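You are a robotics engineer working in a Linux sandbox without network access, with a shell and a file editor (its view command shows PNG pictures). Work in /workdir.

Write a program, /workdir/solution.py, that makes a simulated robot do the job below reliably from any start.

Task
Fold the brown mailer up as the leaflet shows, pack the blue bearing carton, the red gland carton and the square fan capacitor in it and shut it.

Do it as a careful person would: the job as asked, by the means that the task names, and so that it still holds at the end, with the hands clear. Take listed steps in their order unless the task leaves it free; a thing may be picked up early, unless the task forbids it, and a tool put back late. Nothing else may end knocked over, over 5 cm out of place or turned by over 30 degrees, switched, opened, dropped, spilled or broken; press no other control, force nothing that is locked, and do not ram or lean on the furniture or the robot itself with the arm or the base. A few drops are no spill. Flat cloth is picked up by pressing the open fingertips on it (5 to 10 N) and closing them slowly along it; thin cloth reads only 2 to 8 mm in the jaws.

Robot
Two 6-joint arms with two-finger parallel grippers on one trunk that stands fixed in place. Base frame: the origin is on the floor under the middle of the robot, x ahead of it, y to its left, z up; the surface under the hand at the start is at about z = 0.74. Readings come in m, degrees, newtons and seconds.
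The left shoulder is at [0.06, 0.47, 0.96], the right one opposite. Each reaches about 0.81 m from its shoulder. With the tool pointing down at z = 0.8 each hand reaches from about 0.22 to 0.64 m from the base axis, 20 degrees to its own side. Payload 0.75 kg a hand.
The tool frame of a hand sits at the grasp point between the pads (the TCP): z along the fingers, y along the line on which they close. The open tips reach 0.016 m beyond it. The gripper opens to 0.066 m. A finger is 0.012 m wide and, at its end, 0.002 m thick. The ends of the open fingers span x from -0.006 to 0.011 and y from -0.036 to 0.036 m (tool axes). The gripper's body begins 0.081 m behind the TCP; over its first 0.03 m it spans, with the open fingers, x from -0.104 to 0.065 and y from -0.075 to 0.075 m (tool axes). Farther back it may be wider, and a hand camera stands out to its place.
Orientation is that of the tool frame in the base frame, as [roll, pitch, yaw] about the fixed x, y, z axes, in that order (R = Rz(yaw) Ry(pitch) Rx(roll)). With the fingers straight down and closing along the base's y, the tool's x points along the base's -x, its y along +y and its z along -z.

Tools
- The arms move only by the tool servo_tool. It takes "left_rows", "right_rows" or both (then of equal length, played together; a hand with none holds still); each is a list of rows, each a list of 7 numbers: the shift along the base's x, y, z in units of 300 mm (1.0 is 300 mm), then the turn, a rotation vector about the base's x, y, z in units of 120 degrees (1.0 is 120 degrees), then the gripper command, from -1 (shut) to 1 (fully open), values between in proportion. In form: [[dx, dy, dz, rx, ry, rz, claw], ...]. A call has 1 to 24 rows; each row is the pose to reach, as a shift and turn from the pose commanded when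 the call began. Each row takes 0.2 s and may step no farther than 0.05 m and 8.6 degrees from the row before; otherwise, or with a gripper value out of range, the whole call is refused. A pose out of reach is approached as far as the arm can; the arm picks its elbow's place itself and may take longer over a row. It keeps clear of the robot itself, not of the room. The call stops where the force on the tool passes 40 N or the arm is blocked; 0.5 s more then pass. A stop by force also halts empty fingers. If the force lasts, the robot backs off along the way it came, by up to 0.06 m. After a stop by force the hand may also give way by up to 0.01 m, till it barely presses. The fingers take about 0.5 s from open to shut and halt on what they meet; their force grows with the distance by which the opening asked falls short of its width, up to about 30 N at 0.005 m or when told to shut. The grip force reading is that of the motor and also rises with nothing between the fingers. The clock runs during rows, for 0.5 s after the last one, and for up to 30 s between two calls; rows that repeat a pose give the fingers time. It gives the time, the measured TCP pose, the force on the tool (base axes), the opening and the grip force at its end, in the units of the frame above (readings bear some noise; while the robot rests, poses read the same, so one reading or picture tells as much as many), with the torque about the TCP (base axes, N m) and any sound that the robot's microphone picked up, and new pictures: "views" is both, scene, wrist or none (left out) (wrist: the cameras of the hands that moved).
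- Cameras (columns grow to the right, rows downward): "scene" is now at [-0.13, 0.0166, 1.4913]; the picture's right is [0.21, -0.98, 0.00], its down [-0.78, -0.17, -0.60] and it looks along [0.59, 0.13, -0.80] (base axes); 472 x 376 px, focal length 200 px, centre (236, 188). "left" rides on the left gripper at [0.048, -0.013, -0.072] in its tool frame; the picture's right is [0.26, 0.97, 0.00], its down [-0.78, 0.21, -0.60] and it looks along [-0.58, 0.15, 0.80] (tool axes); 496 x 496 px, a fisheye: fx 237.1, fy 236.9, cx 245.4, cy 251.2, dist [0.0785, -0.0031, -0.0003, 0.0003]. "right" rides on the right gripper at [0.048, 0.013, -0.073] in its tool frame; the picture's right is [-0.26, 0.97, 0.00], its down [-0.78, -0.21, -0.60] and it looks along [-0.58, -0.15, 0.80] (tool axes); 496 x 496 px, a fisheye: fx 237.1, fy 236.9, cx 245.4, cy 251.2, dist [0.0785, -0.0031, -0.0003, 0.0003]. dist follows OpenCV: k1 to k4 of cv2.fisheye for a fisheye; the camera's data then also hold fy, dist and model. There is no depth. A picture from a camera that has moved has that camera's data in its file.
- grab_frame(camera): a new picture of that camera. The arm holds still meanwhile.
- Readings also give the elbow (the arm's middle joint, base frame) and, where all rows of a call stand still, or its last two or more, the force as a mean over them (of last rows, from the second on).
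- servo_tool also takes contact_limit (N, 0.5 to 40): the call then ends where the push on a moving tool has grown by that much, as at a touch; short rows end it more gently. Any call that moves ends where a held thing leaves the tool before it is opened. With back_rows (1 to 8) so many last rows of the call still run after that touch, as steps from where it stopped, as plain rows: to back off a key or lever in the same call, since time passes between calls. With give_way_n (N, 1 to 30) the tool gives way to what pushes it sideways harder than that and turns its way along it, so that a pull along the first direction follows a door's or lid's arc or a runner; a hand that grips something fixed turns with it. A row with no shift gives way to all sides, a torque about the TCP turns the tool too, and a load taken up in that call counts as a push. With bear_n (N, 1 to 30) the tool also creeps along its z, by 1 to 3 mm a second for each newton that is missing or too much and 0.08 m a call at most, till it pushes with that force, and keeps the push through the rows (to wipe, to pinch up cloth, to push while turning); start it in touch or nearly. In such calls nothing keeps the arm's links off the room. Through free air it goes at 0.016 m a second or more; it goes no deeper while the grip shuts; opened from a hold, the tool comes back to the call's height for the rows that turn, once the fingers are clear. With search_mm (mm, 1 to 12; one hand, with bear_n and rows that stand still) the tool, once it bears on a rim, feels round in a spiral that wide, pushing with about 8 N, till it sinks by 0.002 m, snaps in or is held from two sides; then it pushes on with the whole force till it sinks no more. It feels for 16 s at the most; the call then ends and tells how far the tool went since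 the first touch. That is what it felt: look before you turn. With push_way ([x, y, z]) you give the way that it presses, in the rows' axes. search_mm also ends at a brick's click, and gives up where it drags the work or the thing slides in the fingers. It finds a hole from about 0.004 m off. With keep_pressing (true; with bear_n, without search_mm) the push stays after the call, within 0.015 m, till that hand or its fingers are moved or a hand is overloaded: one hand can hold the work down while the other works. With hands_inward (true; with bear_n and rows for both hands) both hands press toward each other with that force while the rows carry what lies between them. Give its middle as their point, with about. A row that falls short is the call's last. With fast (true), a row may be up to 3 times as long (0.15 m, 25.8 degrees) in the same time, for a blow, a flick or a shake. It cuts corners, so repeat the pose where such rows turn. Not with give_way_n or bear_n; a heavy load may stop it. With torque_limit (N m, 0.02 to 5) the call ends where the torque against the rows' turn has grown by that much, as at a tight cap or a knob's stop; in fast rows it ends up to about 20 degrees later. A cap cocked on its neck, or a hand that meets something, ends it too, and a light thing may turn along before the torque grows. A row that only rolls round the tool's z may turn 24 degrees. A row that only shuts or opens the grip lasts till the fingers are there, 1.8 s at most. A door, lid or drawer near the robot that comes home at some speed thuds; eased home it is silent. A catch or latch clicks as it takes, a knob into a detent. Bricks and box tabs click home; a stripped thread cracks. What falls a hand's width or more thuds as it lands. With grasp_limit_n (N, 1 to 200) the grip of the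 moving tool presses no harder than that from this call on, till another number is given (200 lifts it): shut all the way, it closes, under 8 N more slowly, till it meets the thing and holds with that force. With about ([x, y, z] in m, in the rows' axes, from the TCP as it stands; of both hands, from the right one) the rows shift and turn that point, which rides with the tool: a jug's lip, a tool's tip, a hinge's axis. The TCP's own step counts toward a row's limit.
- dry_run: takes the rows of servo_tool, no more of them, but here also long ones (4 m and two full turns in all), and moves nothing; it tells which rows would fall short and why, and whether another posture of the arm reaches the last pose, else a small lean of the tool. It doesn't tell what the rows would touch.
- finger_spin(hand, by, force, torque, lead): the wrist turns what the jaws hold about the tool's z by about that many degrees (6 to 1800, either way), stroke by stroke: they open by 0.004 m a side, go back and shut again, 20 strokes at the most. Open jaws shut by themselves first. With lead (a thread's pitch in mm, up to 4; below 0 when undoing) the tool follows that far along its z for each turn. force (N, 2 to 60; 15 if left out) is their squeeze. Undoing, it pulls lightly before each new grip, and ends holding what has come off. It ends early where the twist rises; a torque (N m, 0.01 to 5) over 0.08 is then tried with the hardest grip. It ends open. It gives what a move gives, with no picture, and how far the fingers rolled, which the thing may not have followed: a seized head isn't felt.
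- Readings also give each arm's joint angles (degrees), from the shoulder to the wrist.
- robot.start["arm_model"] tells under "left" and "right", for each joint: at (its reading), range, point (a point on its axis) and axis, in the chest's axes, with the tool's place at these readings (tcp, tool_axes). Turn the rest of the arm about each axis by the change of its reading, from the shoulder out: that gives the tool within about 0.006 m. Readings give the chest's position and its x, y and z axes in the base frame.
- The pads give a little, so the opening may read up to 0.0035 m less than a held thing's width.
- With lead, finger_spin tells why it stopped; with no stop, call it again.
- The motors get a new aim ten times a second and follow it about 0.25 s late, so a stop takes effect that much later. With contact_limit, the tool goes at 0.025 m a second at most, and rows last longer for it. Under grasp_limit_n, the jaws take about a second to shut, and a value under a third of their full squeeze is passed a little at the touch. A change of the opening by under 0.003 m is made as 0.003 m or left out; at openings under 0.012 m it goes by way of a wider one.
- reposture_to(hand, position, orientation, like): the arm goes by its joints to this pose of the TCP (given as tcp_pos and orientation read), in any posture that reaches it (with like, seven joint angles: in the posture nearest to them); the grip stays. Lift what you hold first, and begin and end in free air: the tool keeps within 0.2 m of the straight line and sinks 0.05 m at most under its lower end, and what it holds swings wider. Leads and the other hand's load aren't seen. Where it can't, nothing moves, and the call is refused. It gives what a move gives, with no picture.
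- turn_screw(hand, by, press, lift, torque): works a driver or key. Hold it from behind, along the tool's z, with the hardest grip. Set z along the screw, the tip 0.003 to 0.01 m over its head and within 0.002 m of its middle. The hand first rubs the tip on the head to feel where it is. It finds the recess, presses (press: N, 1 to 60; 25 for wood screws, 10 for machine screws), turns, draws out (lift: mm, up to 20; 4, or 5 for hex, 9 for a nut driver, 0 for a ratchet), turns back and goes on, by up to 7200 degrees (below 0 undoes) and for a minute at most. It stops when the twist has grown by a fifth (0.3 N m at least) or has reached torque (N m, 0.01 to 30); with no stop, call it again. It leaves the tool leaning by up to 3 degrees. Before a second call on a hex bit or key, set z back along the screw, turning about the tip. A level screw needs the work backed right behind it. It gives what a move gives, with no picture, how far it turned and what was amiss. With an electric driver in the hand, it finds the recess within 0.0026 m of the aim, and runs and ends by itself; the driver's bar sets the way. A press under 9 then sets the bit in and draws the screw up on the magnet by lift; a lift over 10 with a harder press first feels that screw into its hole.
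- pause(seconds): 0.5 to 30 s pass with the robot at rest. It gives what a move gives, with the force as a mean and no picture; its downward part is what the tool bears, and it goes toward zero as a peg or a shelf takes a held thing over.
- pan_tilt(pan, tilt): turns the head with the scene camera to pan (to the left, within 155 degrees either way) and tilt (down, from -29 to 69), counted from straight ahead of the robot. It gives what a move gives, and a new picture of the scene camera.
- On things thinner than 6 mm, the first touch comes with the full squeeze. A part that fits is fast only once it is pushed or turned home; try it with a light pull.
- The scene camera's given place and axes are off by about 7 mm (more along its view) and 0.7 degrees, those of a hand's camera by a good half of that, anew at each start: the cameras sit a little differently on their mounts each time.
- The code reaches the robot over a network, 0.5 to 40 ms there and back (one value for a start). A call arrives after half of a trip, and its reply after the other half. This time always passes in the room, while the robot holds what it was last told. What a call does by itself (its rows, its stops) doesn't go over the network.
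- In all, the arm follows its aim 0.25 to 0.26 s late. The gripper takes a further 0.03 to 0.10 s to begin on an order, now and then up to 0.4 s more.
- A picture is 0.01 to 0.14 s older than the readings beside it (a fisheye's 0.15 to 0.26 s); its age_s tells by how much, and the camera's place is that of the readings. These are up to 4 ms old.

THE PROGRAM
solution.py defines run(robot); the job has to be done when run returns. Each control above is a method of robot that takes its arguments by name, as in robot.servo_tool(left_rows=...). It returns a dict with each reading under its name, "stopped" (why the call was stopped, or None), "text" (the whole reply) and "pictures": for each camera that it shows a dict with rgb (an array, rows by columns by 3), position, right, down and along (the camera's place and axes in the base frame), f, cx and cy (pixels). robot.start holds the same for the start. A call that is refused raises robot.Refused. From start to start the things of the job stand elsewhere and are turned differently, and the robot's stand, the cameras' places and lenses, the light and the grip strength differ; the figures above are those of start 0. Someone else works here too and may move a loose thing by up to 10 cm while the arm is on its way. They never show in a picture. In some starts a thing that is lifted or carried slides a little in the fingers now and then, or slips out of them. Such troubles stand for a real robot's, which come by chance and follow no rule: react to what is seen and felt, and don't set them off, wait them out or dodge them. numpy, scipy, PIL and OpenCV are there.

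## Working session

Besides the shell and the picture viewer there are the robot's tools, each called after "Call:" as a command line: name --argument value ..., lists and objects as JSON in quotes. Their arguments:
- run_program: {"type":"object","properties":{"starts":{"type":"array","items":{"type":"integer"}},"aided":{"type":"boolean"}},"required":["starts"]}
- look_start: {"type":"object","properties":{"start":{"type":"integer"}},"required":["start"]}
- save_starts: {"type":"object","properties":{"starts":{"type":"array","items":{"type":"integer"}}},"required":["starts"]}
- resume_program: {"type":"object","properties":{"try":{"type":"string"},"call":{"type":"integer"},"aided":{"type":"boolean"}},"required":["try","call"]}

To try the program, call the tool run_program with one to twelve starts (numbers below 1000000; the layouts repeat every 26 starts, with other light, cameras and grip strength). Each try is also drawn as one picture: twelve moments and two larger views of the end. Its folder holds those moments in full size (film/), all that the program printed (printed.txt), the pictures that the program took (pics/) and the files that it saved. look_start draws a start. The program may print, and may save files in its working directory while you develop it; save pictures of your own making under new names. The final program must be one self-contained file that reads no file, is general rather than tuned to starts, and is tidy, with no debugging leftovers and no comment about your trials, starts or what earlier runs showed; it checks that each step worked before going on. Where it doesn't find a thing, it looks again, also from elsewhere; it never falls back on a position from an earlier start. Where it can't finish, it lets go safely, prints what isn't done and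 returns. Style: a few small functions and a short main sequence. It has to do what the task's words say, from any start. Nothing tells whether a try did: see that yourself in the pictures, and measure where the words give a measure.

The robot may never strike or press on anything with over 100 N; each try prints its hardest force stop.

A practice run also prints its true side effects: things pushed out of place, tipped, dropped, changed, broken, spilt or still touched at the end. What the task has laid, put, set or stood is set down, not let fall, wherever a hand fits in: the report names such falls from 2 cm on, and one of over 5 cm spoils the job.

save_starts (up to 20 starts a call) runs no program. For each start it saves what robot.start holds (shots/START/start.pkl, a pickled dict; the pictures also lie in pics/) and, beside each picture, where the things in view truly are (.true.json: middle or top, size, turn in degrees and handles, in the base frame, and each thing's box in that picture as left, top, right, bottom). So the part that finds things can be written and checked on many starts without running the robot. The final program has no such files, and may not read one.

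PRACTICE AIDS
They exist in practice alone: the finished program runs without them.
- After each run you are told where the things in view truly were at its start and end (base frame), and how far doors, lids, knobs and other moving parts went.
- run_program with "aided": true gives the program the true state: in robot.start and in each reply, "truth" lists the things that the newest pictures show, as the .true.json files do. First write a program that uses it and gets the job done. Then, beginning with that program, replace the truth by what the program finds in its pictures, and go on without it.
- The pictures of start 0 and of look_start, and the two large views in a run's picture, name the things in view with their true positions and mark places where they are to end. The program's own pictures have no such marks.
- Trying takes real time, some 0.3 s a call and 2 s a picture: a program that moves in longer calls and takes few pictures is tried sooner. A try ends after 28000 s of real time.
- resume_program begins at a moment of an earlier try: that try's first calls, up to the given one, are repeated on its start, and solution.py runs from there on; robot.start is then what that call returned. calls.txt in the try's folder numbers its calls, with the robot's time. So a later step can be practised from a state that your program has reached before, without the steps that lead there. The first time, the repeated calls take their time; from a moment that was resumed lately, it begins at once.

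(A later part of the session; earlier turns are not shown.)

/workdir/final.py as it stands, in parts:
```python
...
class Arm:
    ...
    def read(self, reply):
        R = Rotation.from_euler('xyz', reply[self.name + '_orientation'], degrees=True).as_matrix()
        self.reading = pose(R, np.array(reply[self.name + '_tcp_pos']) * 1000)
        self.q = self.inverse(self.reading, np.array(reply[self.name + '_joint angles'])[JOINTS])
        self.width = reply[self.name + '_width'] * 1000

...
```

View /workdir/runs/069_start32/film.png

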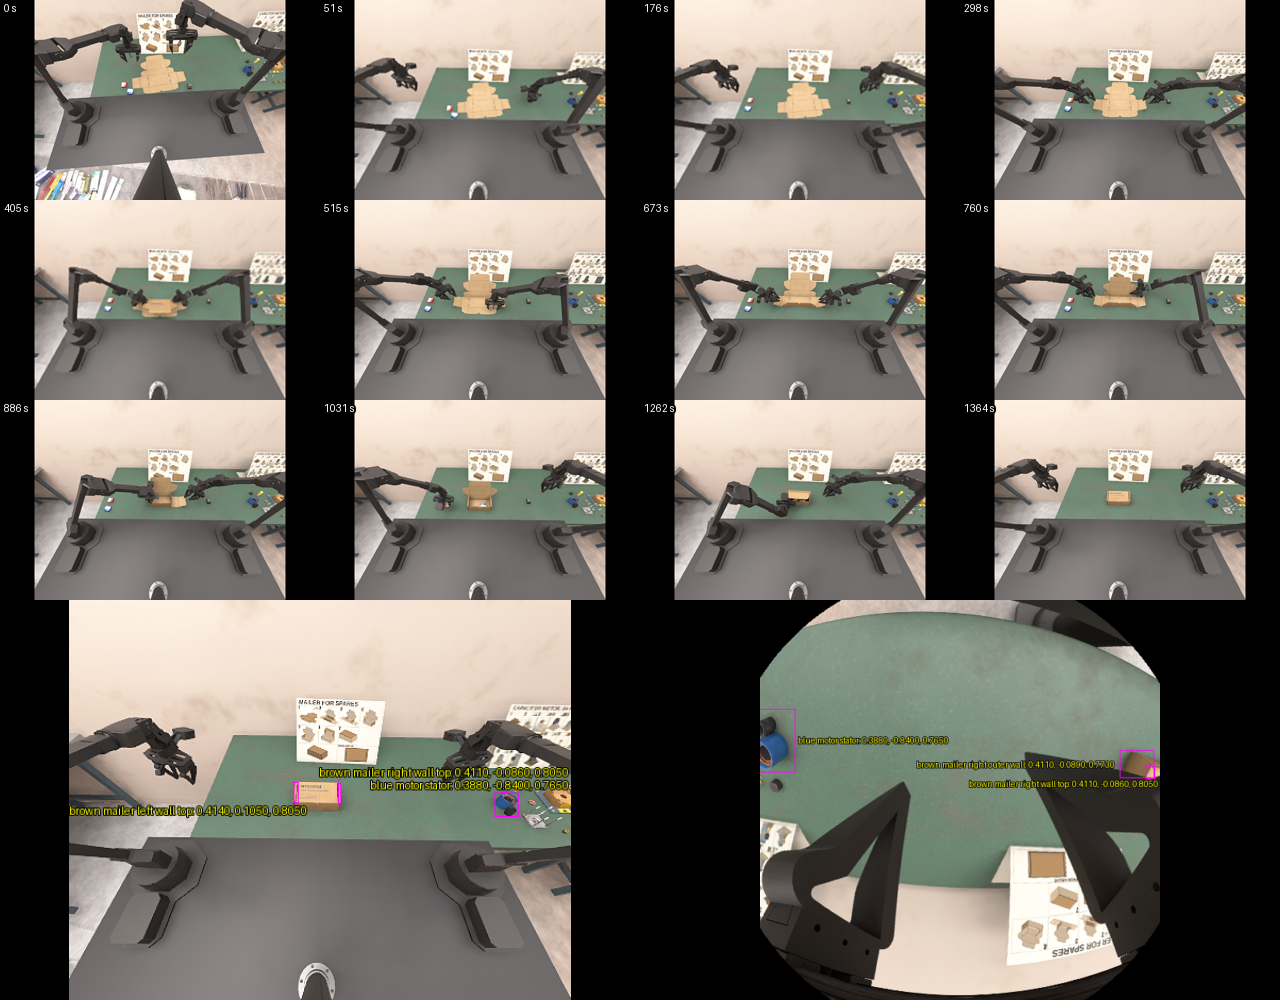

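```bash
cd /workdir && python3 - <<'EOF'
from PIL import Image
import glob
fs=['runs/069_start32/film/04_405s.png','runs/069_start32/film/05_515s.png']
ims=[Image.open(f) for f in fs]; print(ims[0].size)
w,h=ims[0].size
out=Image.new('RGB',(1400,600))
for k,im in enumerate(ims):
    out.paste(im.crop((int(w*.3),int(h*.25),int(w*.75),int(h*.63))).resize((700,600),Image.LANCZOS),(700*k,0))
out.save('v/a.png')
EOF
awk '{print}' runs/069_start32/calls.txt | sed -n 1,5p; awk '$0 ~ / (39[0-9]|4[0-3][0-9])\.[0-9]/' runs/069_start32/calls.txt | cut -c1-160 | head -50; ls runs/069_start32/pics | wc -l
```

```text
(640, 400)
1 1.5 s reposture_to
2 3.2 s reposture_to
3 4.3 s pan_tilt
4 4.4 s grab_frame
5 7.8 s servo_tool
285 396.0 s servo_tool
286 401.5 s servo_tool
287 404.8 s servo_tool
288 408.5 s servo_tool
289 410.2 s servo_tool
290 411.8 s servo_tool
291 411.8 s grab_frame
292 411.8 s grab_frame
293 411.8 s grab_frame
294 417.8 s servo_tool
295 418.9 s servo_tool
296 420.0 s servo_tool
297 423.3 s servo_tool
298 424.4 s servo_tool
299 425.5 s servo_tool
300 426.6 s servo_tool
301 429.8 s servo_tool
302 432.9 s servo_tool
303 436.0 s servo_tool
304 439.4 s servo_tool
304
```

View /workdir/v/a.png

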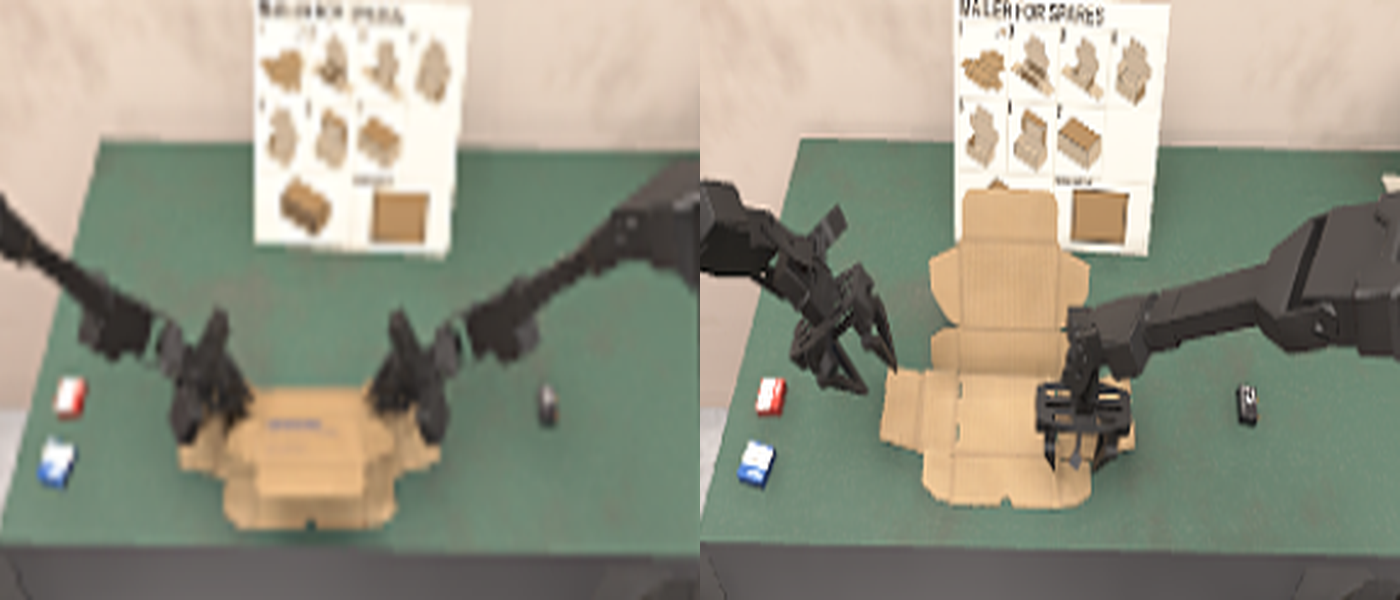

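```bash
cd /workdir && ls runs/069_start32/pics | grep png | awk 'NR>30 && NR<100' | tr '\n' ' '; echo; sed -n '255,296p' runs/069_start32/calls.txt | tr '\n' ';'; cat mont.py | head -30
```

```text
047_right.png 064_right.png 070_scene.png 073_left.png 077_left.png 093_scene.png 099_left.png 101_left.png 117_left.png 123_scene.png 129_left.png 133_left.png 149_left.png 155_scene.png 160_scene.png 161_left.png 162_right.png 168_scene.png 169_left.png 170_right.png 173_left.png 174_right.png 176_left.png 177_right.png 180_left.png 181_right.png 183_left.png 184_right.png 186_left.png 187_right.png 189_left.png 190_right.png 198_scene.png 199_left.png 214_scene.png 215_left.png 220_scene.png 221_right.png 234_scene.png 235_right.png 240_scene.png 241_left.png 256_scene.png 257_left.png 260_scene.png 261_right.png 276_scene.png 277_right.png 312_scene.png 313_left.png 314_right.png 326_scene.png 327_left.png 328_right.png 360_scene.png 361_left.png 362_right.png 368_scene.png 369_left.png 370_right.png 374_scene.png 375_left.png 388_scene.png 389_left.png 395_scene.png 396_right.png 410_scene.png 411_right.png 415_scene.png 
255 339.3 s servo_tool;256 342.4 s servo_tool;257 345.5 s servo_tool;258 348.8 s servo_tool;259 349.9 s servo_tool;260 352.5 s servo_tool;261 353.6 s servo_tool;262 357.1 s servo_tool;263 358.2 s servo_tool;264 359.3 s servo_tool;265 360.4 s servo_tool;266 363.5 s servo_tool;267 366.7 s servo_tool;268 369.8 s servo_tool;269 373.3 s servo_tool;270 374.4 s servo_tool;271 375.6 s servo_tool;272 376.6 s servo_tool;273 378.4 s servo_tool;274 379.7 s servo_tool;275 380.8 s servo_tool;276 381.9 s servo_tool;277 383.0 s servo_tool;278 383.0 s grab_frame;279 383.0 s grab_frame;280 383.1 s grab_frame;281 385.2 s servo_tool;282 386.3 s servo_tool;283 388.4 s servo_tool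;284 389.7 s servo_tool;285 396.0 s servo_tool;286 401.5 s servo_tool;287 404.8 s servo_tool;288 408.5 s servo_tool;289 410.2 s servo_tool;290 411.8 s servo_tool;291 411.8 s grab_frame;292 411.8 s grab_frame;293 411.8 s grab_frame;294 417.8 s servo_tool;295 418.9 s servo_tool;296 420.0 s servo_tool;import sys
from PIL import Image, ImageDraw
def mont(files,out,cols=3,scale=1,rot=False):
    ims=[Image.open(f).convert('RGB') for f in files]
    ims=[im.rotate(180) if ('left' in f or 'right' in f) and rot else im for im,f in zip(ims,files)]
    w=int(max(i.width for i in ims)*scale); h=int(max(i.height for i in ims)*scale)
    rows=(len(ims)+cols-1)//cols
    W=Image.new('RGB',(w*cols,h*rows))
    for j,(im,f) in enumerate(zip(ims,files)):
        im=im.resize((int(im.width*scale),int(im.height*scale)),Image.BICUBIC)
        ImageDraw.Draw(im).text((2,2),f.split('/')[-1][:-4],fill=(255,255,0))
        W.paste(im,((j%cols)*w,(j//cols)*h))
    W.save(out)
if __name__=='__main__':
    mont(sys.argv[4:],sys.argv[1],int(sys.argv[2]),float(sys.argv[3]),True)
```

```bash
cd /workdir && P=runs/069_start32/pics; python3 mont.py v/a.png 3 1 $P/312_scene.png $P/313_left.png $P/314_right.png $P/326_scene.png $P/327_left.png $P/328_right.png $P/360_scene.png $P/361_left.png $P/362_right.png
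```

```text
(no output)
```

View /workdir/v/a.png

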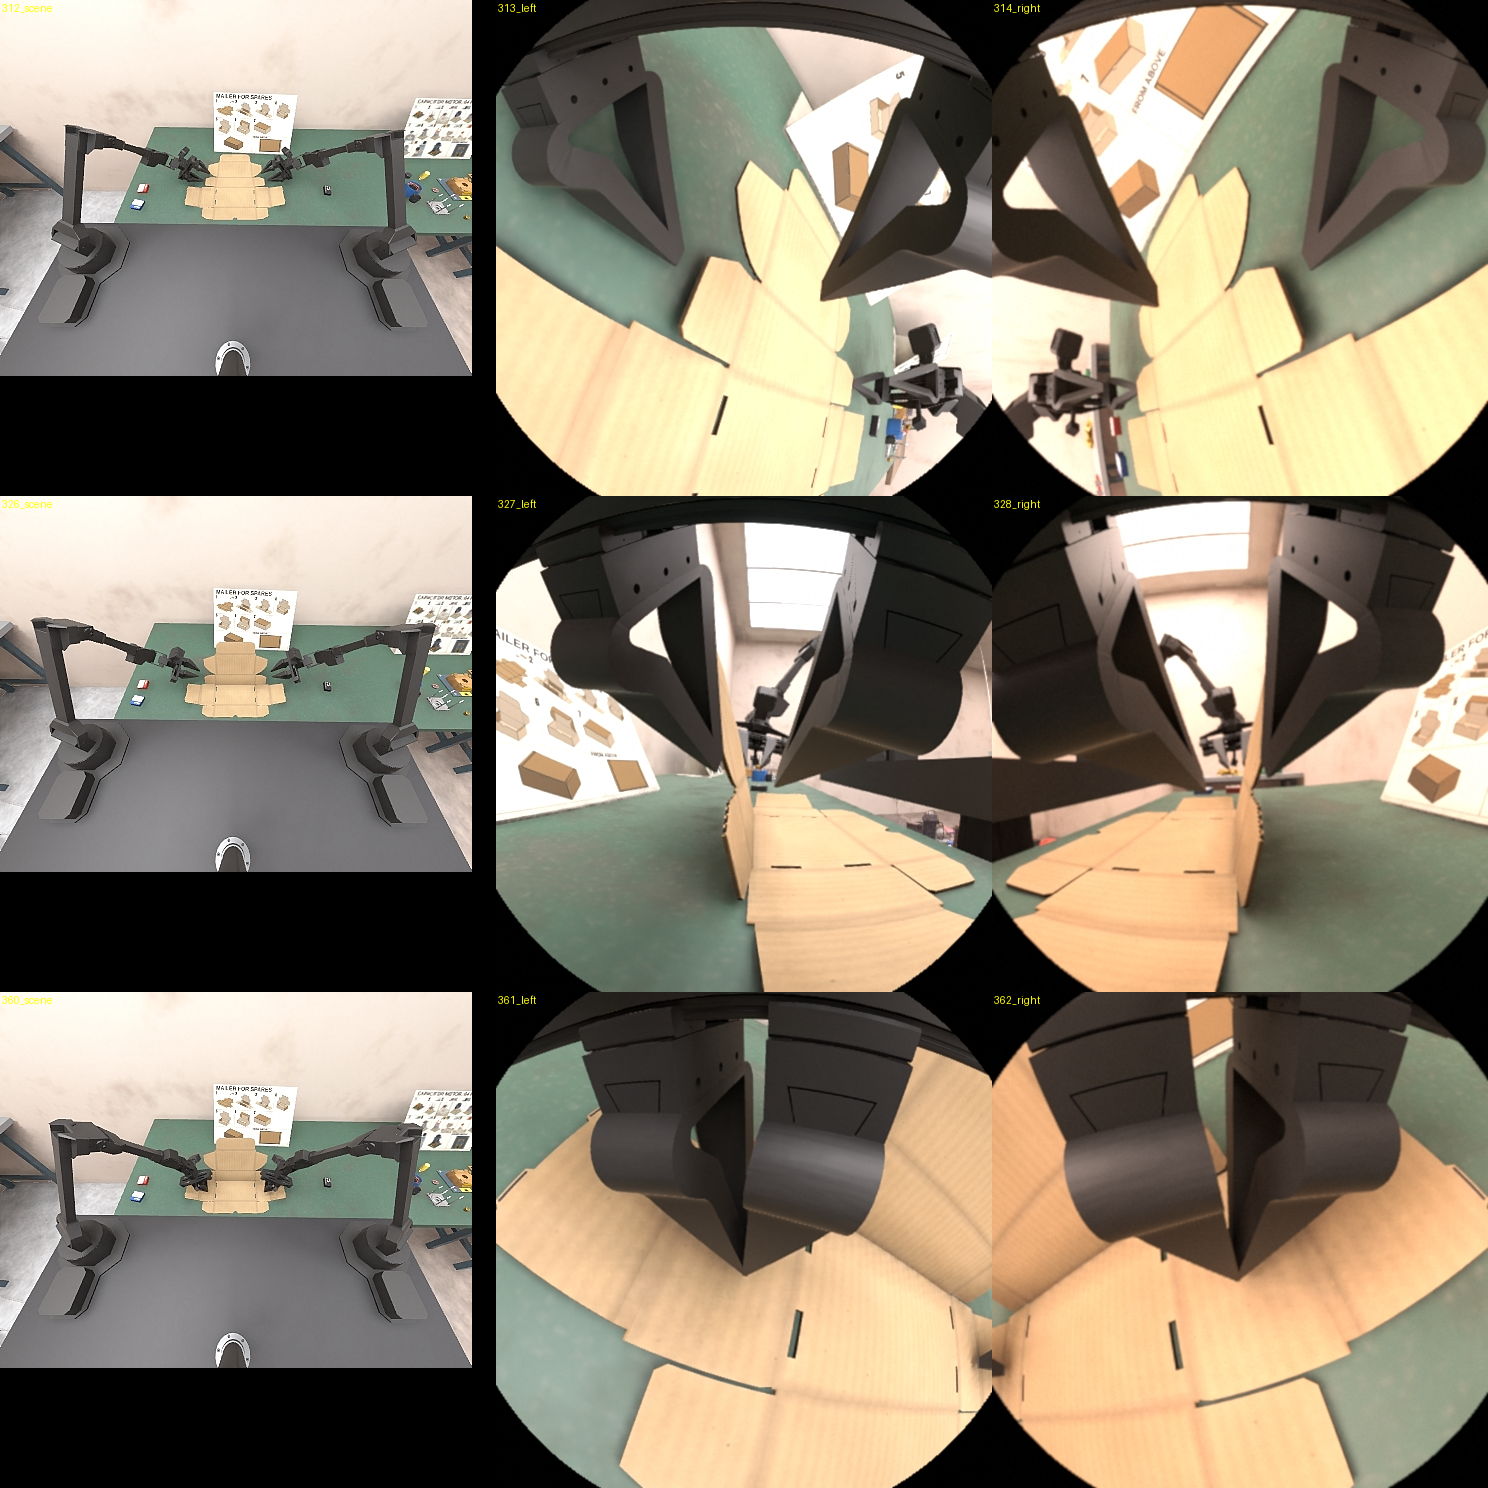

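Call:
run_program --starts '[36,37,38,40,41,42]'

```text
start 36: the program ran to its end; ended at 1369 s after 860 calls; force stops 0; side effects: none; picture: runs/070_start36/film.png
truly, at the start (base frame, m): brown mailer middle [0.316, -0.047, 0.741], turned -68.0 degrees; blue bearing carton middle [0.38, 0.312, 0.748], turned 56.0 degrees; brown mailer inside top [0.32, -0.046, 0.743], turned -68.0 degrees; red gland carton middle [0.301, 0.25, 0.749], turned -106.0 degrees; square fan capacitor middle [0.38, -0.338, 0.748], turned 157.0 degrees; brown mailer right outer wall middle [0.366, -0.168, 0.741], turned to -0.0 degrees (shut 90.0, open 0.0); brown mailer left wall top middle [0.254, 0.105, 0.741], turned to 0.0 degrees (shut 90.0, open 0.0); brown mailer right front ear middle [0.282, -0.191, 0.741], turned to -0.0 degrees (shut 90.0, open 0.0); brown mailer left outer wall middle [0.267, 0.073, 0.741], turned to -0.0 degrees (shut 90.0, open 0.0); brown mailer right wall top middle [0.379, -0.2, 0.741], turned to 0.0 degrees (shut 90.0, open 0.0); brown mailer left inner wall middle [0.241, 0.137, 0.741], turned to 0.0 degrees (shut 90.0, open 0.0); brown mailer front wall middle [0.235, -0.081, 0.741], turned to 0.0 degrees (shut 90.0, open 0.0); brown mailer left back ear middle [0.351, 0.096, 0.741], turned to 0.0 degrees (shut 90.0, open 0.0); brown mailer right back ear middle [0.442, -0.126, 0.741], turned to 0.0 degrees (shut 90.0, open 0.0); brown mailer right inner wall middle [0.392, -0.232, 0.741], turned to 0.0 degrees (shut 90.0, open 0.0); brown mailer left front ear middle [0.191, 0.031, 0.741], turned to -0.0 degrees (shut 90.0, open 0.0)
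truly, at the end (base frame, m): brown mailer left wall top middle [0.42, 0.101, 0.804], turned to 90.6 degrees (shut 90.0, open 0.0); brown mailer right wall top middle [0.415, -0.089, 0.805], turned to 90.4 degrees (shut 90.0, open 0.0); brown mailer left outer wall middle [0.42, 0.105, 0.773], turned to 89.6 degrees (shut 90.0, open 0.0); brown mailer left inner wall middle [0.42, 0.097, 0.773], turned to 88.8 degrees (shut 90.0, open 0.0); brown mailer right outer wall middle [0.415, -0.092, 0.773], turned to 89.6 degrees (shut 90.0, open 0.0); brown mailer left lid wing middle [0.421, 0.093, 0.779], turned to 89.0 degrees (shut 90.0, open 0.0); brown mailer right inner wall middle [0.415, -0.085, 0.773], turned to 88.9 degrees (shut 90.0, open 0.0); blue motor stator middle [0.338, -0.84, 0.765], turned -90.0 degrees
truly, parts that move: brown mailer right outer wall turns from 90 (shut) to 0 (open) degrees: -0 at the start, -2.1 to 90.5 on the way, 89.6 at the end; brown mailer left wall top turns from 90 (shut) to 0 (open) degrees: 0 at the start, 0 to 98.4 on the way, 90.6 at the end; brown mailer right front ear turns from 90 (shut) to 0 (open) degrees: -0 at the start, -75.6 to 171.6 on the way, 89.5 at the end; brown mailer left outer wall turns from 90 (shut) to 0 (open) degrees: -0 at the start, -0.2 to 90.5 on the way, 89.6 at the end; brown mailer right wall top turns from 90 (shut) to 0 (open) degrees: 0 at the start, -0.6 to 99.4 on the way, 90.4 at the end; brown mailer left inner wall turns from 90 (shut) to 0 (open) degrees: 0 at the start, 0 to 110.8 on the way, 88.8 at the end; brown mailer front wall turns from 90 (shut) to 0 (open) degrees: 0 at the start, 0 to 161.2 on the way, 89.3 at the end; brown mailer left back ear turns from 90 (shut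) to 0 (open) degrees: 0 at the start, -34.8 to 172 on the way, 89.5 at the end

start 37: the program ran to its end; ended at 1400 s after 885 calls; force stops 1, the hardest at 40 N; side effects: none; picture: runs/070_start37/film.png
truly, at the start (base frame, m): brown mailer middle [0.318, 0.008, 0.741], turned -100.0 degrees; blue bearing carton middle [0.398, 0.419, 0.748], turned 154.0 degrees; brown mailer inside top [0.322, 0.007, 0.743], turned -100.0 degrees; red gland carton middle [0.505, 0.319, 0.749], turned 122.0 degrees; square fan capacitor middle [0.366, -0.311, 0.748], turned -84.0 degrees; brown mailer left inner wall middle [0.354, 0.204, 0.741], turned to 0.0 degrees (shut 90.0, open 0.0); brown mailer left wall top middle [0.348, 0.17, 0.741], turned to 0.0 degrees (shut 90.0, open 0.0); brown mailer left outer wall middle [0.341, 0.136, 0.741], turned to -0.0 degrees (shut 90.0, open 0.0); brown mailer left front ear middle [0.254, 0.142, 0.741], turned to -0.0 degrees (shut 90.0, open 0.0); brown mailer right outer wall middle [0.295, -0.12, 0.741], turned to -0.0 degrees (shut 90.0, open 0.0); brown mailer front wall middle [0.232, 0.024, 0.741], turned to 0.0 degrees (shut 90.0, open 0.0); brown mailer right front ear middle [0.211, -0.094, 0.741], turned to -0.0 degrees (shut 90.0, open 0.0); brown mailer left back ear middle [0.425, 0.111, 0.741], turned to 0.0 degrees (shut 90.0, open 0.0); brown mailer right wall top middle [0.289, -0.154, 0.741], turned to 0.0 degrees (shut 90.0, open 0.0); brown mailer back wall middle [0.405, -0.008, 0.741], turned to -0.0 degrees (shut 90.0, open 0.0); brown mailer right back ear middle [0.382, -0.125, 0.741], turned to 0.0 degrees (shut 90.0, open 0.0)
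truly, at the end (base frame, m): blue motor stator middle [0.388, -0.79, 0.765], turned -90.0 degrees; brown mailer left wall top middle [0.416, 0.1, 0.804], turned to 91.6 degrees (shut 90.0, open 0.0); brown mailer left outer wall middle [0.416, 0.104, 0.773], turned to 89.6 degrees (shut 90.0, open 0.0); brown mailer right wall top middle [0.417, -0.09, 0.804], turned to 93.5 degrees (shut 90.0, open 0.0); brown mailer left lid wing middle [0.417, 0.093, 0.779], turned to 89.0 degrees (shut 90.0, open 0.0); brown mailer right outer wall middle [0.417, -0.093, 0.773], turned to 89.6 degrees (shut 90.0, open 0.0); brown mailer right inner wall middle [0.417, -0.086, 0.773], turned to 85.9 degrees (shut 90.0, open 0.0)
truly, parts that move: brown mailer left inner wall turns from 90 (shut) to 0 (open) degrees: 0 at the start, 0 to 108.6 on the way, 87.7 at the end; brown mailer left wall top turns from 90 (shut) to 0 (open) degrees: 0 at the start, -0.5 to 98.8 on the way, 91.6 at the end; brown mailer left outer wall turns from 90 (shut) to 0 (open) degrees: -0 at the start, -1.9 to 90.5 on the way, 89.6 at the end; brown mailer left front ear turns from 90 (shut) to 0 (open) degrees: -0 at the start, -75.9 to 172 on the way, 89.5 at the end; brown mailer right outer wall turns from 90 (shut) to 0 (open) degrees: -0 at the start, -1 to 90.5 on the way, 89.6 at the end; brown mailer front wall turns from 90 (shut) to 0 (open) degrees: 0 at the start, -0.2 to 161.5 on the way, 89.2 at the end; brown mailer right front ear turns from 90 (shut) to 0 (open) degrees: -0 at the start, -75.3 to 172 on the way, 89.5 at the end; brown mailer left back ear turns from 90 (shut) to 0 (open) degrees: 0 at the start, -34.7 to 165.7 on the way, 89.5 at the end

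start 38: the program ran to its end; ended at 1350 s after 804 calls; force stops 0; side effects: none; picture: runs/070_start38/film.png
truly, at the start (base frame, m): brown mailer middle [0.346, -0.017, 0.741], turned -84.0 degrees; blue bearing carton middle [0.673, 0.179, 0.748], turned -92.0 degrees; brown mailer inside top [0.35, -0.017, 0.743], turned -84.0 degrees; red gland carton middle [0.477, 0.211, 0.749], turned 100.0 degrees; square fan capacitor middle [0.595, -0.32, 0.748], turned 16.0 degrees; brown mailer right wall top middle [0.362, -0.181, 0.741], turned to 0.0 degrees (shut 90.0, open 0.0); brown mailer right inner wall middle [0.365, -0.215, 0.741], turned to 0.0 degrees (shut 90.0, open 0.0); brown mailer right outer wall middle [0.358, -0.146, 0.741], turned to -0.0 degrees (shut 90.0, open 0.0); brown mailer right back ear middle [0.443, -0.128, 0.741], turned to 0.0 degrees (shut 90.0, open 0.0); brown mailer right front ear middle [0.271, -0.145, 0.741], turned to -0.0 degrees (shut 90.0, open 0.0); brown mailer right lid wing middle [0.53, -0.11, 0.741], turned to 0.0 degrees (shut 90.0, open 0.0); brown mailer left outer wall middle [0.333, 0.112, 0.741], turned to -0.0 degrees (shut 90.0, open 0.0); brown mailer left wall top middle [0.33, 0.147, 0.741], turned to 0.0 degrees (shut 90.0, open 0.0); brown mailer back wall middle [0.433, -0.009, 0.741], turned to -0.0 degrees (shut 90.0, open 0.0); brown mailer left inner wall middle [0.326, 0.181, 0.741], turned to 0.0 degrees (shut 90.0, open 0.0); brown mailer front wall middle [0.258, -0.026, 0.741], turned to -0.0 degrees (shut 90.0, open 0.0)
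truly, at the end (base frame, m): brown mailer left wall top middle [0.416, 0.102, 0.804], turned to 94.0 degrees (shut 90.0, open 0.0); brown mailer right wall top middle [0.411, -0.089, 0.805], turned to 86.0 degrees (shut 90.0, open 0.0); brown mailer left outer wall middle [0.416, 0.105, 0.773], turned to 89.6 degrees (shut 90.0, open 0.0); brown mailer left inner wall middle [0.416, 0.098, 0.773], turned to 85.4 degrees (shut 90.0, open 0.0); brown mailer right outer wall middle [0.411, -0.092, 0.773], turned to 89.6 degrees (shut 90.0, open 0.0); brown mailer left lid wing middle [0.417, 0.094, 0.779], turned to 89.0 degrees (shut 90.0, open 0.0); brown mailer right inner wall middle [0.411, -0.085, 0.774], turned to 93.3 degrees (shut 90.0, open 0.0)
truly, parts that move: brown mailer right wall top turns from 90 (shut) to 0 (open) degrees: 0 at the start, -0.5 to 99.3 on the way, 86 at the end; brown mailer right inner wall turns from 90 (shut) to 0 (open) degrees: 0 at the start, 0 to 109.3 on the way, 93.3 at the end; brown mailer right outer wall turns from 90 (shut) to 0 (open) degrees: -0 at the start, -0.4 to 90.5 on the way, 89.6 at the end; brown mailer right back ear turns from 90 (shut) to 0 (open) degrees: 0 at the start, -34.8 to 169.6 on the way, 89.5 at the end; brown mailer right front ear turns from 90 (shut) to 0 (open) degrees: -0 at the start, -75.2 to 172 on the way, 89.5 at the end; brown mailer right lid wing turns from 90 (shut) to 0 (open) degrees: 0 at the start, -3.1 to 95.7 on the way, 89 at the end; brown mailer left outer wall turns from 90 (shut) to 0 (open) degrees: -0 at the start, -0.3 to 90.5 on the way, 89.6 at the end; brown mailer left wall top turns from 90 (shut) to 0 (open) degrees: 0 at the start, 0 to 98.3 on the way,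 94 at the end

start 40: the program ran to its end; ended at 1303 s after 794 calls; force stops 0; side effects: none; picture: runs/070_start40/film.png
truly, at the start (base frame, m): brown mailer middle [0.316, 0.123, 0.741], turned -115.0 degrees; blue bearing carton middle [0.289, 0.406, 0.748], turned 64.0 degrees; brown mailer inside top [0.32, 0.121, 0.743], turned -115.0 degrees; red gland carton middle [0.359, 0.531, 0.749], turned -171.0 degrees; square fan capacitor middle [0.286, -0.218, 0.748], turned 174.0 degrees; brown mailer right outer wall middle [0.262, 0.005, 0.741], turned to -0.0 degrees (shut 90.0, open 0.0); brown mailer right wall top middle [0.247, -0.027, 0.741], turned to 0.0 degrees (shut 90.0, open 0.0); brown mailer right back ear middle [0.345, -0.023, 0.741], turned to 0.0 degrees (shut 90.0, open 0.0); brown mailer right front ear middle [0.187, 0.05, 0.741], turned to -0.0 degrees (shut 90.0, open 0.0); brown mailer right inner wall middle [0.233, -0.058, 0.741], turned to 0.0 degrees (shut 90.0, open 0.0); brown mailer back wall middle [0.396, 0.086, 0.741], turned to -0.0 degrees (shut 90.0, open 0.0); brown mailer front wall middle [0.237, 0.159, 0.741], turned to 0.0 degrees (shut 90.0, open 0.0); brown mailer right lid wing middle [0.429, -0.051, 0.741], turned to 0.0 degrees (shut 90.0, open 0.0); brown mailer left inner wall middle [0.4, 0.303, 0.741], turned to 0.0 degrees (shut 90.0, open 0.0); brown mailer lid middle [0.475, 0.05, 0.741], turned to -0.0 degrees (shut 90.0, open 0.0); brown mailer left wall top middle [0.385, 0.272, 0.741], turned to 0.0 degrees (shut 90.0, open 0.0)
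truly, at the end (base frame, m): blue motor stator middle [0.338, -0.69, 0.765], turned -90.0 degrees; drive end shield middle [0.265, -0.78, 0.779], turned -90.0 degrees; brown mailer left wall top middle [0.413, 0.105, 0.805], turned to 86.2 degrees (shut 90.0, open 0.0); brown mailer left outer wall middle [0.414, 0.108, 0.773], turned to 89.6 degrees (shut 90.0, open 0.0); brown mailer right wall top middle [0.408, -0.086, 0.805], turned to 88.4 degrees (shut 90.0, open 0.0); brown mailer left lid wing middle [0.414, 0.097, 0.779], turned to 89.0 degrees (shut 90.0, open 0.0); little yellow capacitor middle [0.445, -0.81, 0.762], turned -90.0 degrees; brown mailer right outer wall middle [0.408, -0.089, 0.773], turned to 89.6 degrees (shut 90.0, open 0.0); brown mailer right inner wall middle [0.409, -0.082, 0.774], turned to 91.0 degrees (shut 90.0, open 0.0)
truly, parts that move: brown mailer right outer wall turns from 90 (shut) to 0 (open) degrees: -0 at the start, -2.1 to 90.5 on the way, 89.6 at the end; brown mailer right wall top turns from 90 (shut) to 0 (open) degrees: 0 at the start, -0.1 to 99.4 on the way, 88.4 at the end; brown mailer right back ear turns from 90 (shut) to 0 (open) degrees: 0 at the start, -42.4 to 170.3 on the way, 89.5 at the end; brown mailer right front ear turns from 90 (shut) to 0 (open) degrees: -0 at the start, -75.6 to 172 on the way, 89.5 at the end; brown mailer right inner wall turns from 90 (shut) to 0 (open) degrees: 0 at the start, 0 to 109.2 on the way, 91 at the end; brown mailer back wall turns from 90 (shut) to 0 (open) degrees: -0 at the start, -0.1 to 150.5 on the way, 91.2 at the end; brown mailer front wall turns from 90 (shut) to 0 (open) degrees: 0 at the start, -0.1 to 161.4 on the way, 89.2 at the end; brown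 mailer right lid wing turns from 90 (shut) to 0 (open) degrees: 0 at the start, -7.5 to 96.6 on the way, 89 at the end

start 41: the program ran to its end; ended at 1332 s after 798 calls; force stops 0; side effects: none; picture: runs/070_start41/film.png
truly, at the start (base frame, m): brown mailer middle [0.322, -0.084, 0.741], turned -66.0 degrees; blue bearing carton middle [0.489, 0.344, 0.748], turned -96.0 degrees; brown mailer inside top [0.326, -0.082, 0.743], turned -66.0 degrees; red gland carton middle [0.588, 0.137, 0.749], turned -178.0 degrees; square fan capacitor middle [0.432, -0.413, 0.748], turned 53.0 degrees; brown mailer right outer wall middle [0.374, -0.203, 0.741], turned to -0.0 degrees (shut 90.0, open 0.0); brown mailer left lid wing middle [0.438, 0.087, 0.741], turned to 0.0 degrees (shut 90.0, open 0.0); brown mailer right wall top middle [0.388, -0.235, 0.741], turned to 0.0 degrees (shut 90.0, open 0.0); brown mailer right back ear middle [0.45, -0.159, 0.741], turned to 0.0 degrees (shut 90.0, open 0.0); brown mailer left back ear middle [0.354, 0.061, 0.741], turned to 0.0 degrees (shut 90.0, open 0.0); brown mailer right inner wall middle [0.402, -0.266, 0.741], turned to 0.0 degrees (shut 90.0, open 0.0); brown mailer right front ear middle [0.291, -0.228, 0.741], turned to -0.0 degrees (shut 90.0, open 0.0); brown mailer back wall middle [0.403, -0.049, 0.741], turned to -0.0 degrees (shut 90.0, open 0.0); brown mailer front wall middle [0.242, -0.119, 0.741], turned to 0.0 degrees (shut 90.0, open 0.0); brown mailer left inner wall middle [0.243, 0.099, 0.741], turned to 0.0 degrees (shut 90.0, open 0.0); brown mailer left wall top middle [0.256, 0.067, 0.741], turned to 0.0 degrees (shut 90.0, open 0.0)
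truly, at the end (base frame, m): brown mailer left wall top middle [0.416, 0.096, 0.804], turned to 92.8 degrees (shut 90.0, open 0.0); brown mailer right wall top middle [0.411, -0.095, 0.804], turned to 91.9 degrees (shut 90.0, open 0.0); brown mailer left outer wall middle [0.416, 0.099, 0.773], turned to 89.6 degrees (shut 90.0, open 0.0); brown mailer right outer wall middle [0.411, -0.098, 0.773], turned to 89.6 degrees (shut 90.0, open 0.0); brown mailer left lid wing middle [0.417, 0.088, 0.779], turned to 89.0 degrees (shut 90.0, open 0.0); brown mailer right inner wall middle [0.411, -0.091, 0.773], turned to 87.5 degrees (shut 90.0, open 0.0); blue motor stator middle [0.388, -0.84, 0.765], turned -90.0 degrees
truly, parts that move: brown mailer right outer wall turns from 90 (shut) to 0 (open) degrees: -0 at the start, -0.3 to 90.5 on the way, 89.6 at the end; brown mailer left lid wing turns from 90 (shut) to 0 (open) degrees: 0 at the start, 0 to 95.3 on the way, 89 at the end; brown mailer right wall top turns from 90 (shut) to 0 (open) degrees: 0 at the start, -0.4 to 99 on the way, 91.9 at the end; brown mailer right back ear turns from 90 (shut) to 0 (open) degrees: 0 at the start, -34.4 to 169.7 on the way, 89.5 at the end; brown mailer left back ear turns from 90 (shut) to 0 (open) degrees: 0 at the start, -33.4 to 171.2 on the way, 89.5 at the end; brown mailer right inner wall turns from 90 (shut) to 0 (open) degrees: 0 at the start, 0 to 109.6 on the way, 87.5 at the end; brown mailer right front ear turns from 90 (shut) to 0 (open) degrees: -0 at the start, -76 to 169 on the way, 89.5 at the end; brown mailer back wall turns from 90 (shut) to 0 (open) degrees: -0 at the start, -0.1 to 149.6 on the way, 91.1 at the end

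start 42: the program ran to its end; ended at 1291 s after 775 calls; force stops 0; side effects: none; picture: runs/070_start42/film.png
truly, at the start (base frame, m): brown mailer middle [0.353, 0.137, 0.741], turned -78.0 degrees; blue bearing carton middle [0.309, 0.498, 0.748], turned 19.0 degrees; brown mailer inside top [0.357, 0.138, 0.743], turned -78.0 degrees; red gland carton middle [0.266, 0.418, 0.749], turned 56.0 degrees; square fan capacitor middle [0.434, -0.194, 0.748], turned 174.0 degrees; brown mailer left inner wall middle [0.31, 0.332, 0.741], turned to 0.0 degrees (shut 90.0, open 0.0); brown mailer left wall top middle [0.318, 0.298, 0.741], turned to 0.0 degrees (shut 90.0, open 0.0); brown mailer left outer wall middle [0.325, 0.264, 0.741], turned to -0.0 degrees (shut 90.0, open 0.0); brown mailer left back ear middle [0.412, 0.273, 0.741], turned to 0.0 degrees (shut 90.0, open 0.0); brown mailer right front ear middle [0.294, 0.002, 0.741], turned to -0.0 degrees (shut 90.0, open 0.0); brown mailer right outer wall middle [0.38, 0.01, 0.741], turned to -0.0 degrees (shut 90.0, open 0.0); brown mailer left lid wing middle [0.5, 0.282, 0.741], turned to 0.0 degrees (shut 90.0, open 0.0); brown mailer right wall top middle [0.388, -0.024, 0.741], turned to 0.0 degrees (shut 90.0, open 0.0); brown mailer front wall middle [0.267, 0.119, 0.741], turned to 0.0 degrees (shut 90.0, open 0.0); brown mailer right inner wall middle [0.395, -0.057, 0.741], turned to 0.0 degrees (shut 90.0, open 0.0); brown mailer left front ear middle [0.242, 0.236, 0.741], turned to -0.0 degrees (shut 90.0, open 0.0)
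truly, at the end (base frame, m): blue motor stator middle [0.388, -0.69, 0.765], turned -90.0 degrees; drive end shield middle [0.315, -0.78, 0.779], turned -90.0 degrees; brown mailer left wall top middle [0.417, 0.099, 0.805], turned to 87.7 degrees (shut 90.0, open 0.0); brown mailer right wall top middle [0.413, -0.091, 0.805], turned to 86.1 degrees (shut 90.0, open 0.0); brown mailer left outer wall middle [0.418, 0.103, 0.773], turned to 89.6 degrees (shut 90.0, open 0.0); brown mailer left lid wing middle [0.418, 0.092, 0.779], turned to 88.9 degrees (shut 90.0, open 0.0); brown mailer right outer wall middle [0.413, -0.094, 0.773], turned to 89.6 degrees (shut 90.0, open 0.0); brown mailer right inner wall middle [0.413, -0.087, 0.774], turned to 93.3 degrees (shut 90.0, open 0.0); little yellow capacitor middle [0.495, -0.81, 0.762], turned -90.0 degrees
truly, parts that move: brown mailer left inner wall turns from 90 (shut) to 0 (open) degrees: 0 at the start, 0 to 112.5 on the way, 91.8 at the end; brown mailer left wall top turns from 90 (shut) to 0 (open) degrees: 0 at the start, -0.1 to 98.5 on the way, 87.7 at the end; brown mailer left outer wall turns from 90 (shut) to 0 (open) degrees: -0 at the start, -0.1 to 90.6 on the way, 89.6 at the end; brown mailer left back ear turns from 90 (shut) to 0 (open) degrees: 0 at the start, -33.8 to 167.9 on the way, 89.5 at the end; brown mailer right front ear turns from 90 (shut) to 0 (open) degrees: -0 at the start, -76.1 to 172 on the way, 89.5 at the end; brown mailer right outer wall turns from 90 (shut) to 0 (open) degrees: -0 at the start, -0.3 to 90.5 on the way, 89.6 at the end; brown mailer left lid wing turns from 90 (shut) to 0 (open) degrees: 0 at the start, -1.4 to 92.7 on the way, 88.9 at the end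; brown mailer right wall top turns from 90 (shut) to 0 (open) degrees: 0 at the start, -0.1 to 99.2 on the way, 86.1 at the end
```

```bash
cd /workdir; for d in runs/069_* runs/070_*; do echo -n "$d: [$(cat $d/printed.txt | head -3)] "; done; echo; cat > chk.py <<'EOF'
import sys,glob,os,re
from PIL import Image, ImageDraw
dirs=sorted(sum([glob.glob(f'runs/{r}_*') for r in sys.argv[1:]],[]))
W=Image.new('RGB',(6*250,((len(dirs)+2)//3)*250))
for j,d in enumerate(dirs):
    sc=sorted(glob.glob(d+'/pics/*_scene.png'),key=lambda f:int(re.findall(r'(\d+)_scene',f)[0]))
    for k,f in enumerate((sc[-6],sc[-1])):
        im=Image.open(f).convert('RGB').crop((191,115,281,205)).resize((250,250),Image.LANCZOS)
        ImageDraw.Draw(im).text((2,2),d[9:]+' '+os.path.basename(f)[:-4],fill=(255,0,0))
        W.paste(im,((j%3*2+k)*250,j//3*250))
W.save('v/a.png')
EOF
python3 chk.py 069 070; grep -v "servo_tool$\|grab_frame$" runs/070_start37/calls.txt
```

```text
runs/069_start32: [] runs/069_start33: [] runs/069_start34: [] runs/069_start35: [] runs/069_start39: [] runs/069_start54: [] runs/070_start36: [] runs/070_start37: [] runs/070_start38: [] runs/070_start40: [] runs/070_start41: [] runs/070_start42: [] 
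1 1.5 s reposture_to
2 3.7 s reposture_to
3 4.8 s pan_tilt
550 830.6 s reposture_to
551 831.3 s reposture_to
598 909.4 s reposture_to
599 910.2 s reposture_to
```

View /workdir/v/a.png

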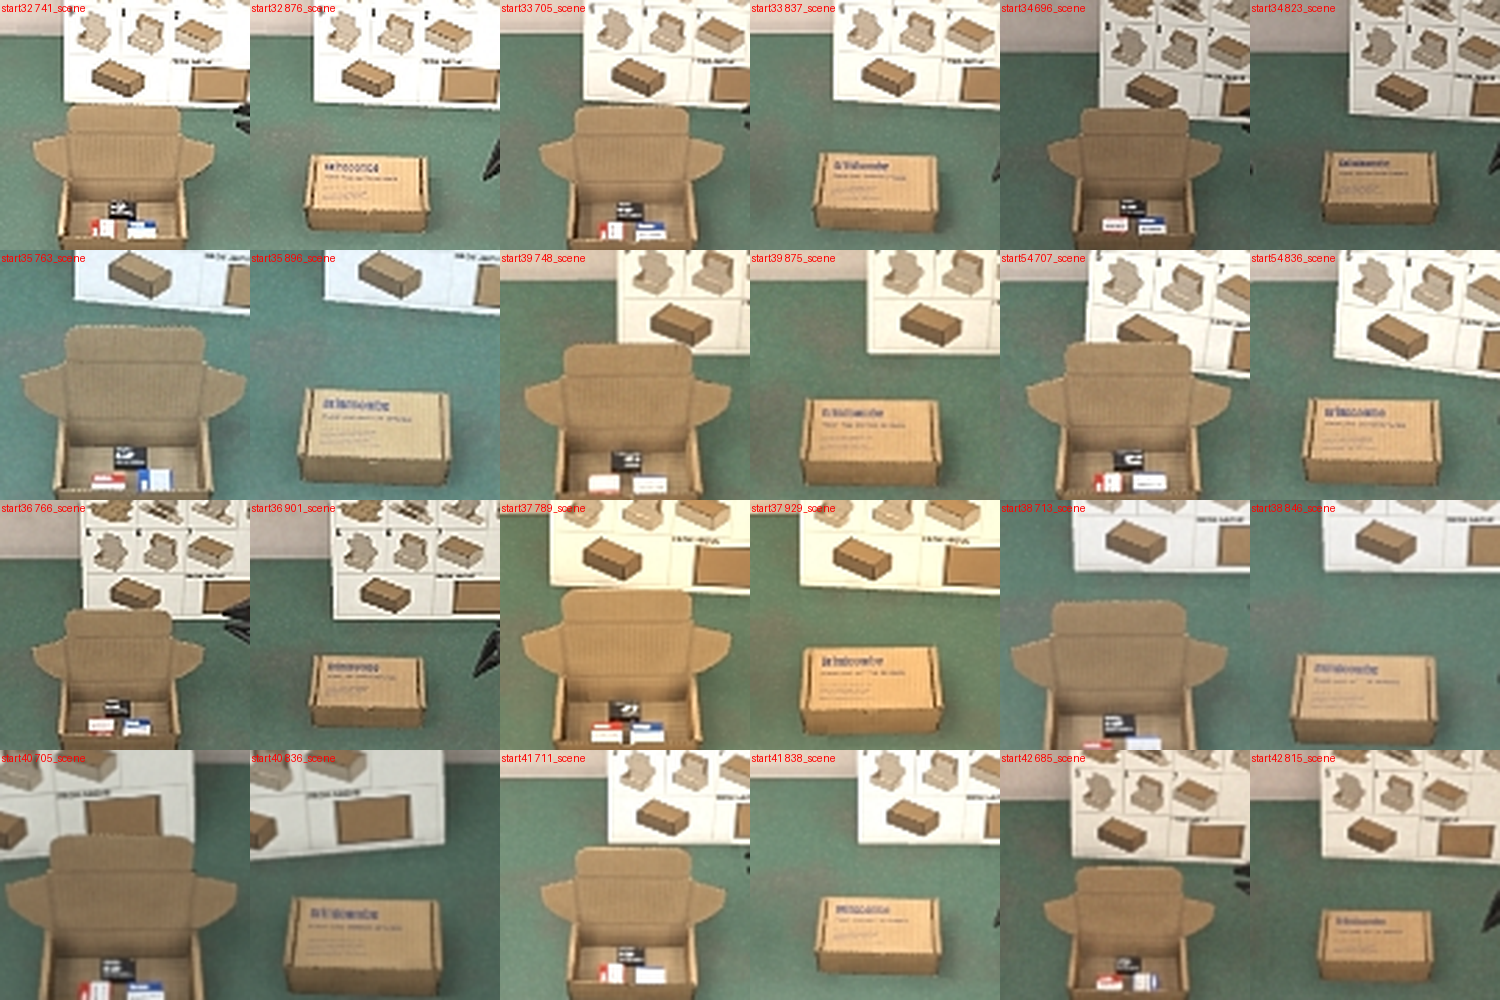

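```bash
cd /workdir && cmp final.py solution.py && python3 - <<'EOF'
import ast,re,builtins
src=open('solution.py').read(); t=ast.parse(src)
defs=[n.name for n in ast.walk(t) if isinstance(n,(ast.FunctionDef,ast.ClassDef))]
tops=[x.id for n in t.body if isinstance(n,ast.Assign) for x in ast.walk(n.targets[0]) if isinstance(x,ast.Name)]
print('unused:',[d for d in defs+tops if len(re.findall(r'\b'+d+r'\b',src))<2])
stored={n.id for n in ast.walk(t) if isinstance(n,ast.Name) and isinstance(n.ctx,ast.Store)}|set(defs)|{a.arg for a in ast.walk(t) if isinstance(a,ast.arg)}|{'re','cv2','np','least_squares','Rotation','trouble'}|set(dir(builtins))
print('undefined:',{n.id for n in ast.walk(t) if isinstance(n,ast.Name)}-stored)
for f in ast.walk(t):
    if isinstance(f,ast.FunctionDef):
        st={n.id for n in ast.walk(f) if isinstance(n,ast.Name) and isinstance(n.ctx,ast.Store)}|{a.arg for a in f.args.args}
        ld={n.id for n in ast.walk(f) if isinstance(n,ast.Name) and isinstance(n.ctx,ast.Load)}
        if st-ld-{'_','self'}: print(f.name,'unused',st-ld-{'_','self'})
print('longest',sorted([(f.end_lineno-f.lineno+1,f.name) for f in ast.walk(t) if isinstance(f,ast.FunctionDef)])[-5:])
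EOF
grep -n "open(\|truth\|print(\|pickle\|sleep\|#" solution.py | cut -c1-150; tail -32 solution.py
```

```text
unused: ['run']
undefined: set()
longest [(21, 'slide'), (22, 'pick'), (24, 'park'), (29, 'play'), (30, 'pry_up')]
22:# Colour, length, width and height of what is packed.
32:# ---------------------------------------------------------------- rigid motions (mm, degrees)
84:# ---------------------------------------------------------------- cameras
126:# ---------------------------------------------------------------- the mailer
188:# ---------------------------------------------------------------- seeing
362:# ---------------------------------------------------------------- the arms
366:# For each joint: how far it trails by its friction, and its stiffness in N m a degree.
370:# Where a hand looks at the flat blank from: place, heading, lean and roll.
374:# The hand in its own axes: corners of its body, boxes round its parts, and sections of a finger and its drive.
729:# ---------------------------------------------------------------- poses and moves by the mailer
786:# Joint angles, high beside the work, that lead the wrist through its straight position and back to the same pose.
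833:# ---------------------------------------------------------------- finding the blank and making room
882:# ---------------------------------------------------------------- handling the items
1032:# ---------------------------------------------------------------- folding
1215:# Stages of rolling a side wall over: its fold, the upper fingertip's reach, and perhaps the hand's lean and opening.
1330:# ---------------------------------------------------------------- packing
1332:# Where each item is laid in the mailer, and how the hand leans there.
1386:# ---------------------------------------------------------------- shutting the lid
1542:# ---------------------------------------------------------------- the job
1568:        print(f'Stopped because {trouble}. Not done:', ', '.join(name for name, _ in steps))
    if lid < 80 or not home:
        raise Stuck('the lid would not stay shut')


# ---------------------------------------------------------------- the job

def stand_clear(c):
    """Set down what is carried, open both hands, draw them back along the fingers and take them up out of the way."""
    if c.carrying:
        c.move(40, **{c.carrying: at_height(c.arms[c.carrying].target, 22)})
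    c.squeeze, c.carrying = 200, None
    let_go(c, *HANDS, width=OPEN)
    c.move(**each(lambda hand: at_height(c.arms[hand].target, 170)))


STEPS = [('find the mailer', find_blank), ('make room', make_room), ('loosen the side walls', loosen_sides),
         ('raise the back wall', fold_back), ('raise the front wall', fold_front),
         ('fold the left side', fold_left), ('fold the right side', fold_right), ('seat the side walls', finish_tray),
         *[(f'pack the {name}', lambda c, name=name: pack(c, name)) for name in SPOTS],
         ('bend the tuck flap', bend_tuck), ('fold the wings in', fold_wings), ('shut the lid', shut_lid)]


def run(robot):
    c, steps = Cell(robot), list(STEPS)
    try:
        while steps:
            steps[0][1](c)
            steps.pop(0)
        withdraw(c)
    except (Stuck, ValueError, robot.Refused) as trouble:
        print(f'Stopped because {trouble}. Not done:', ', '.join(name for name, _ in steps))
        stand_clear(c)
```

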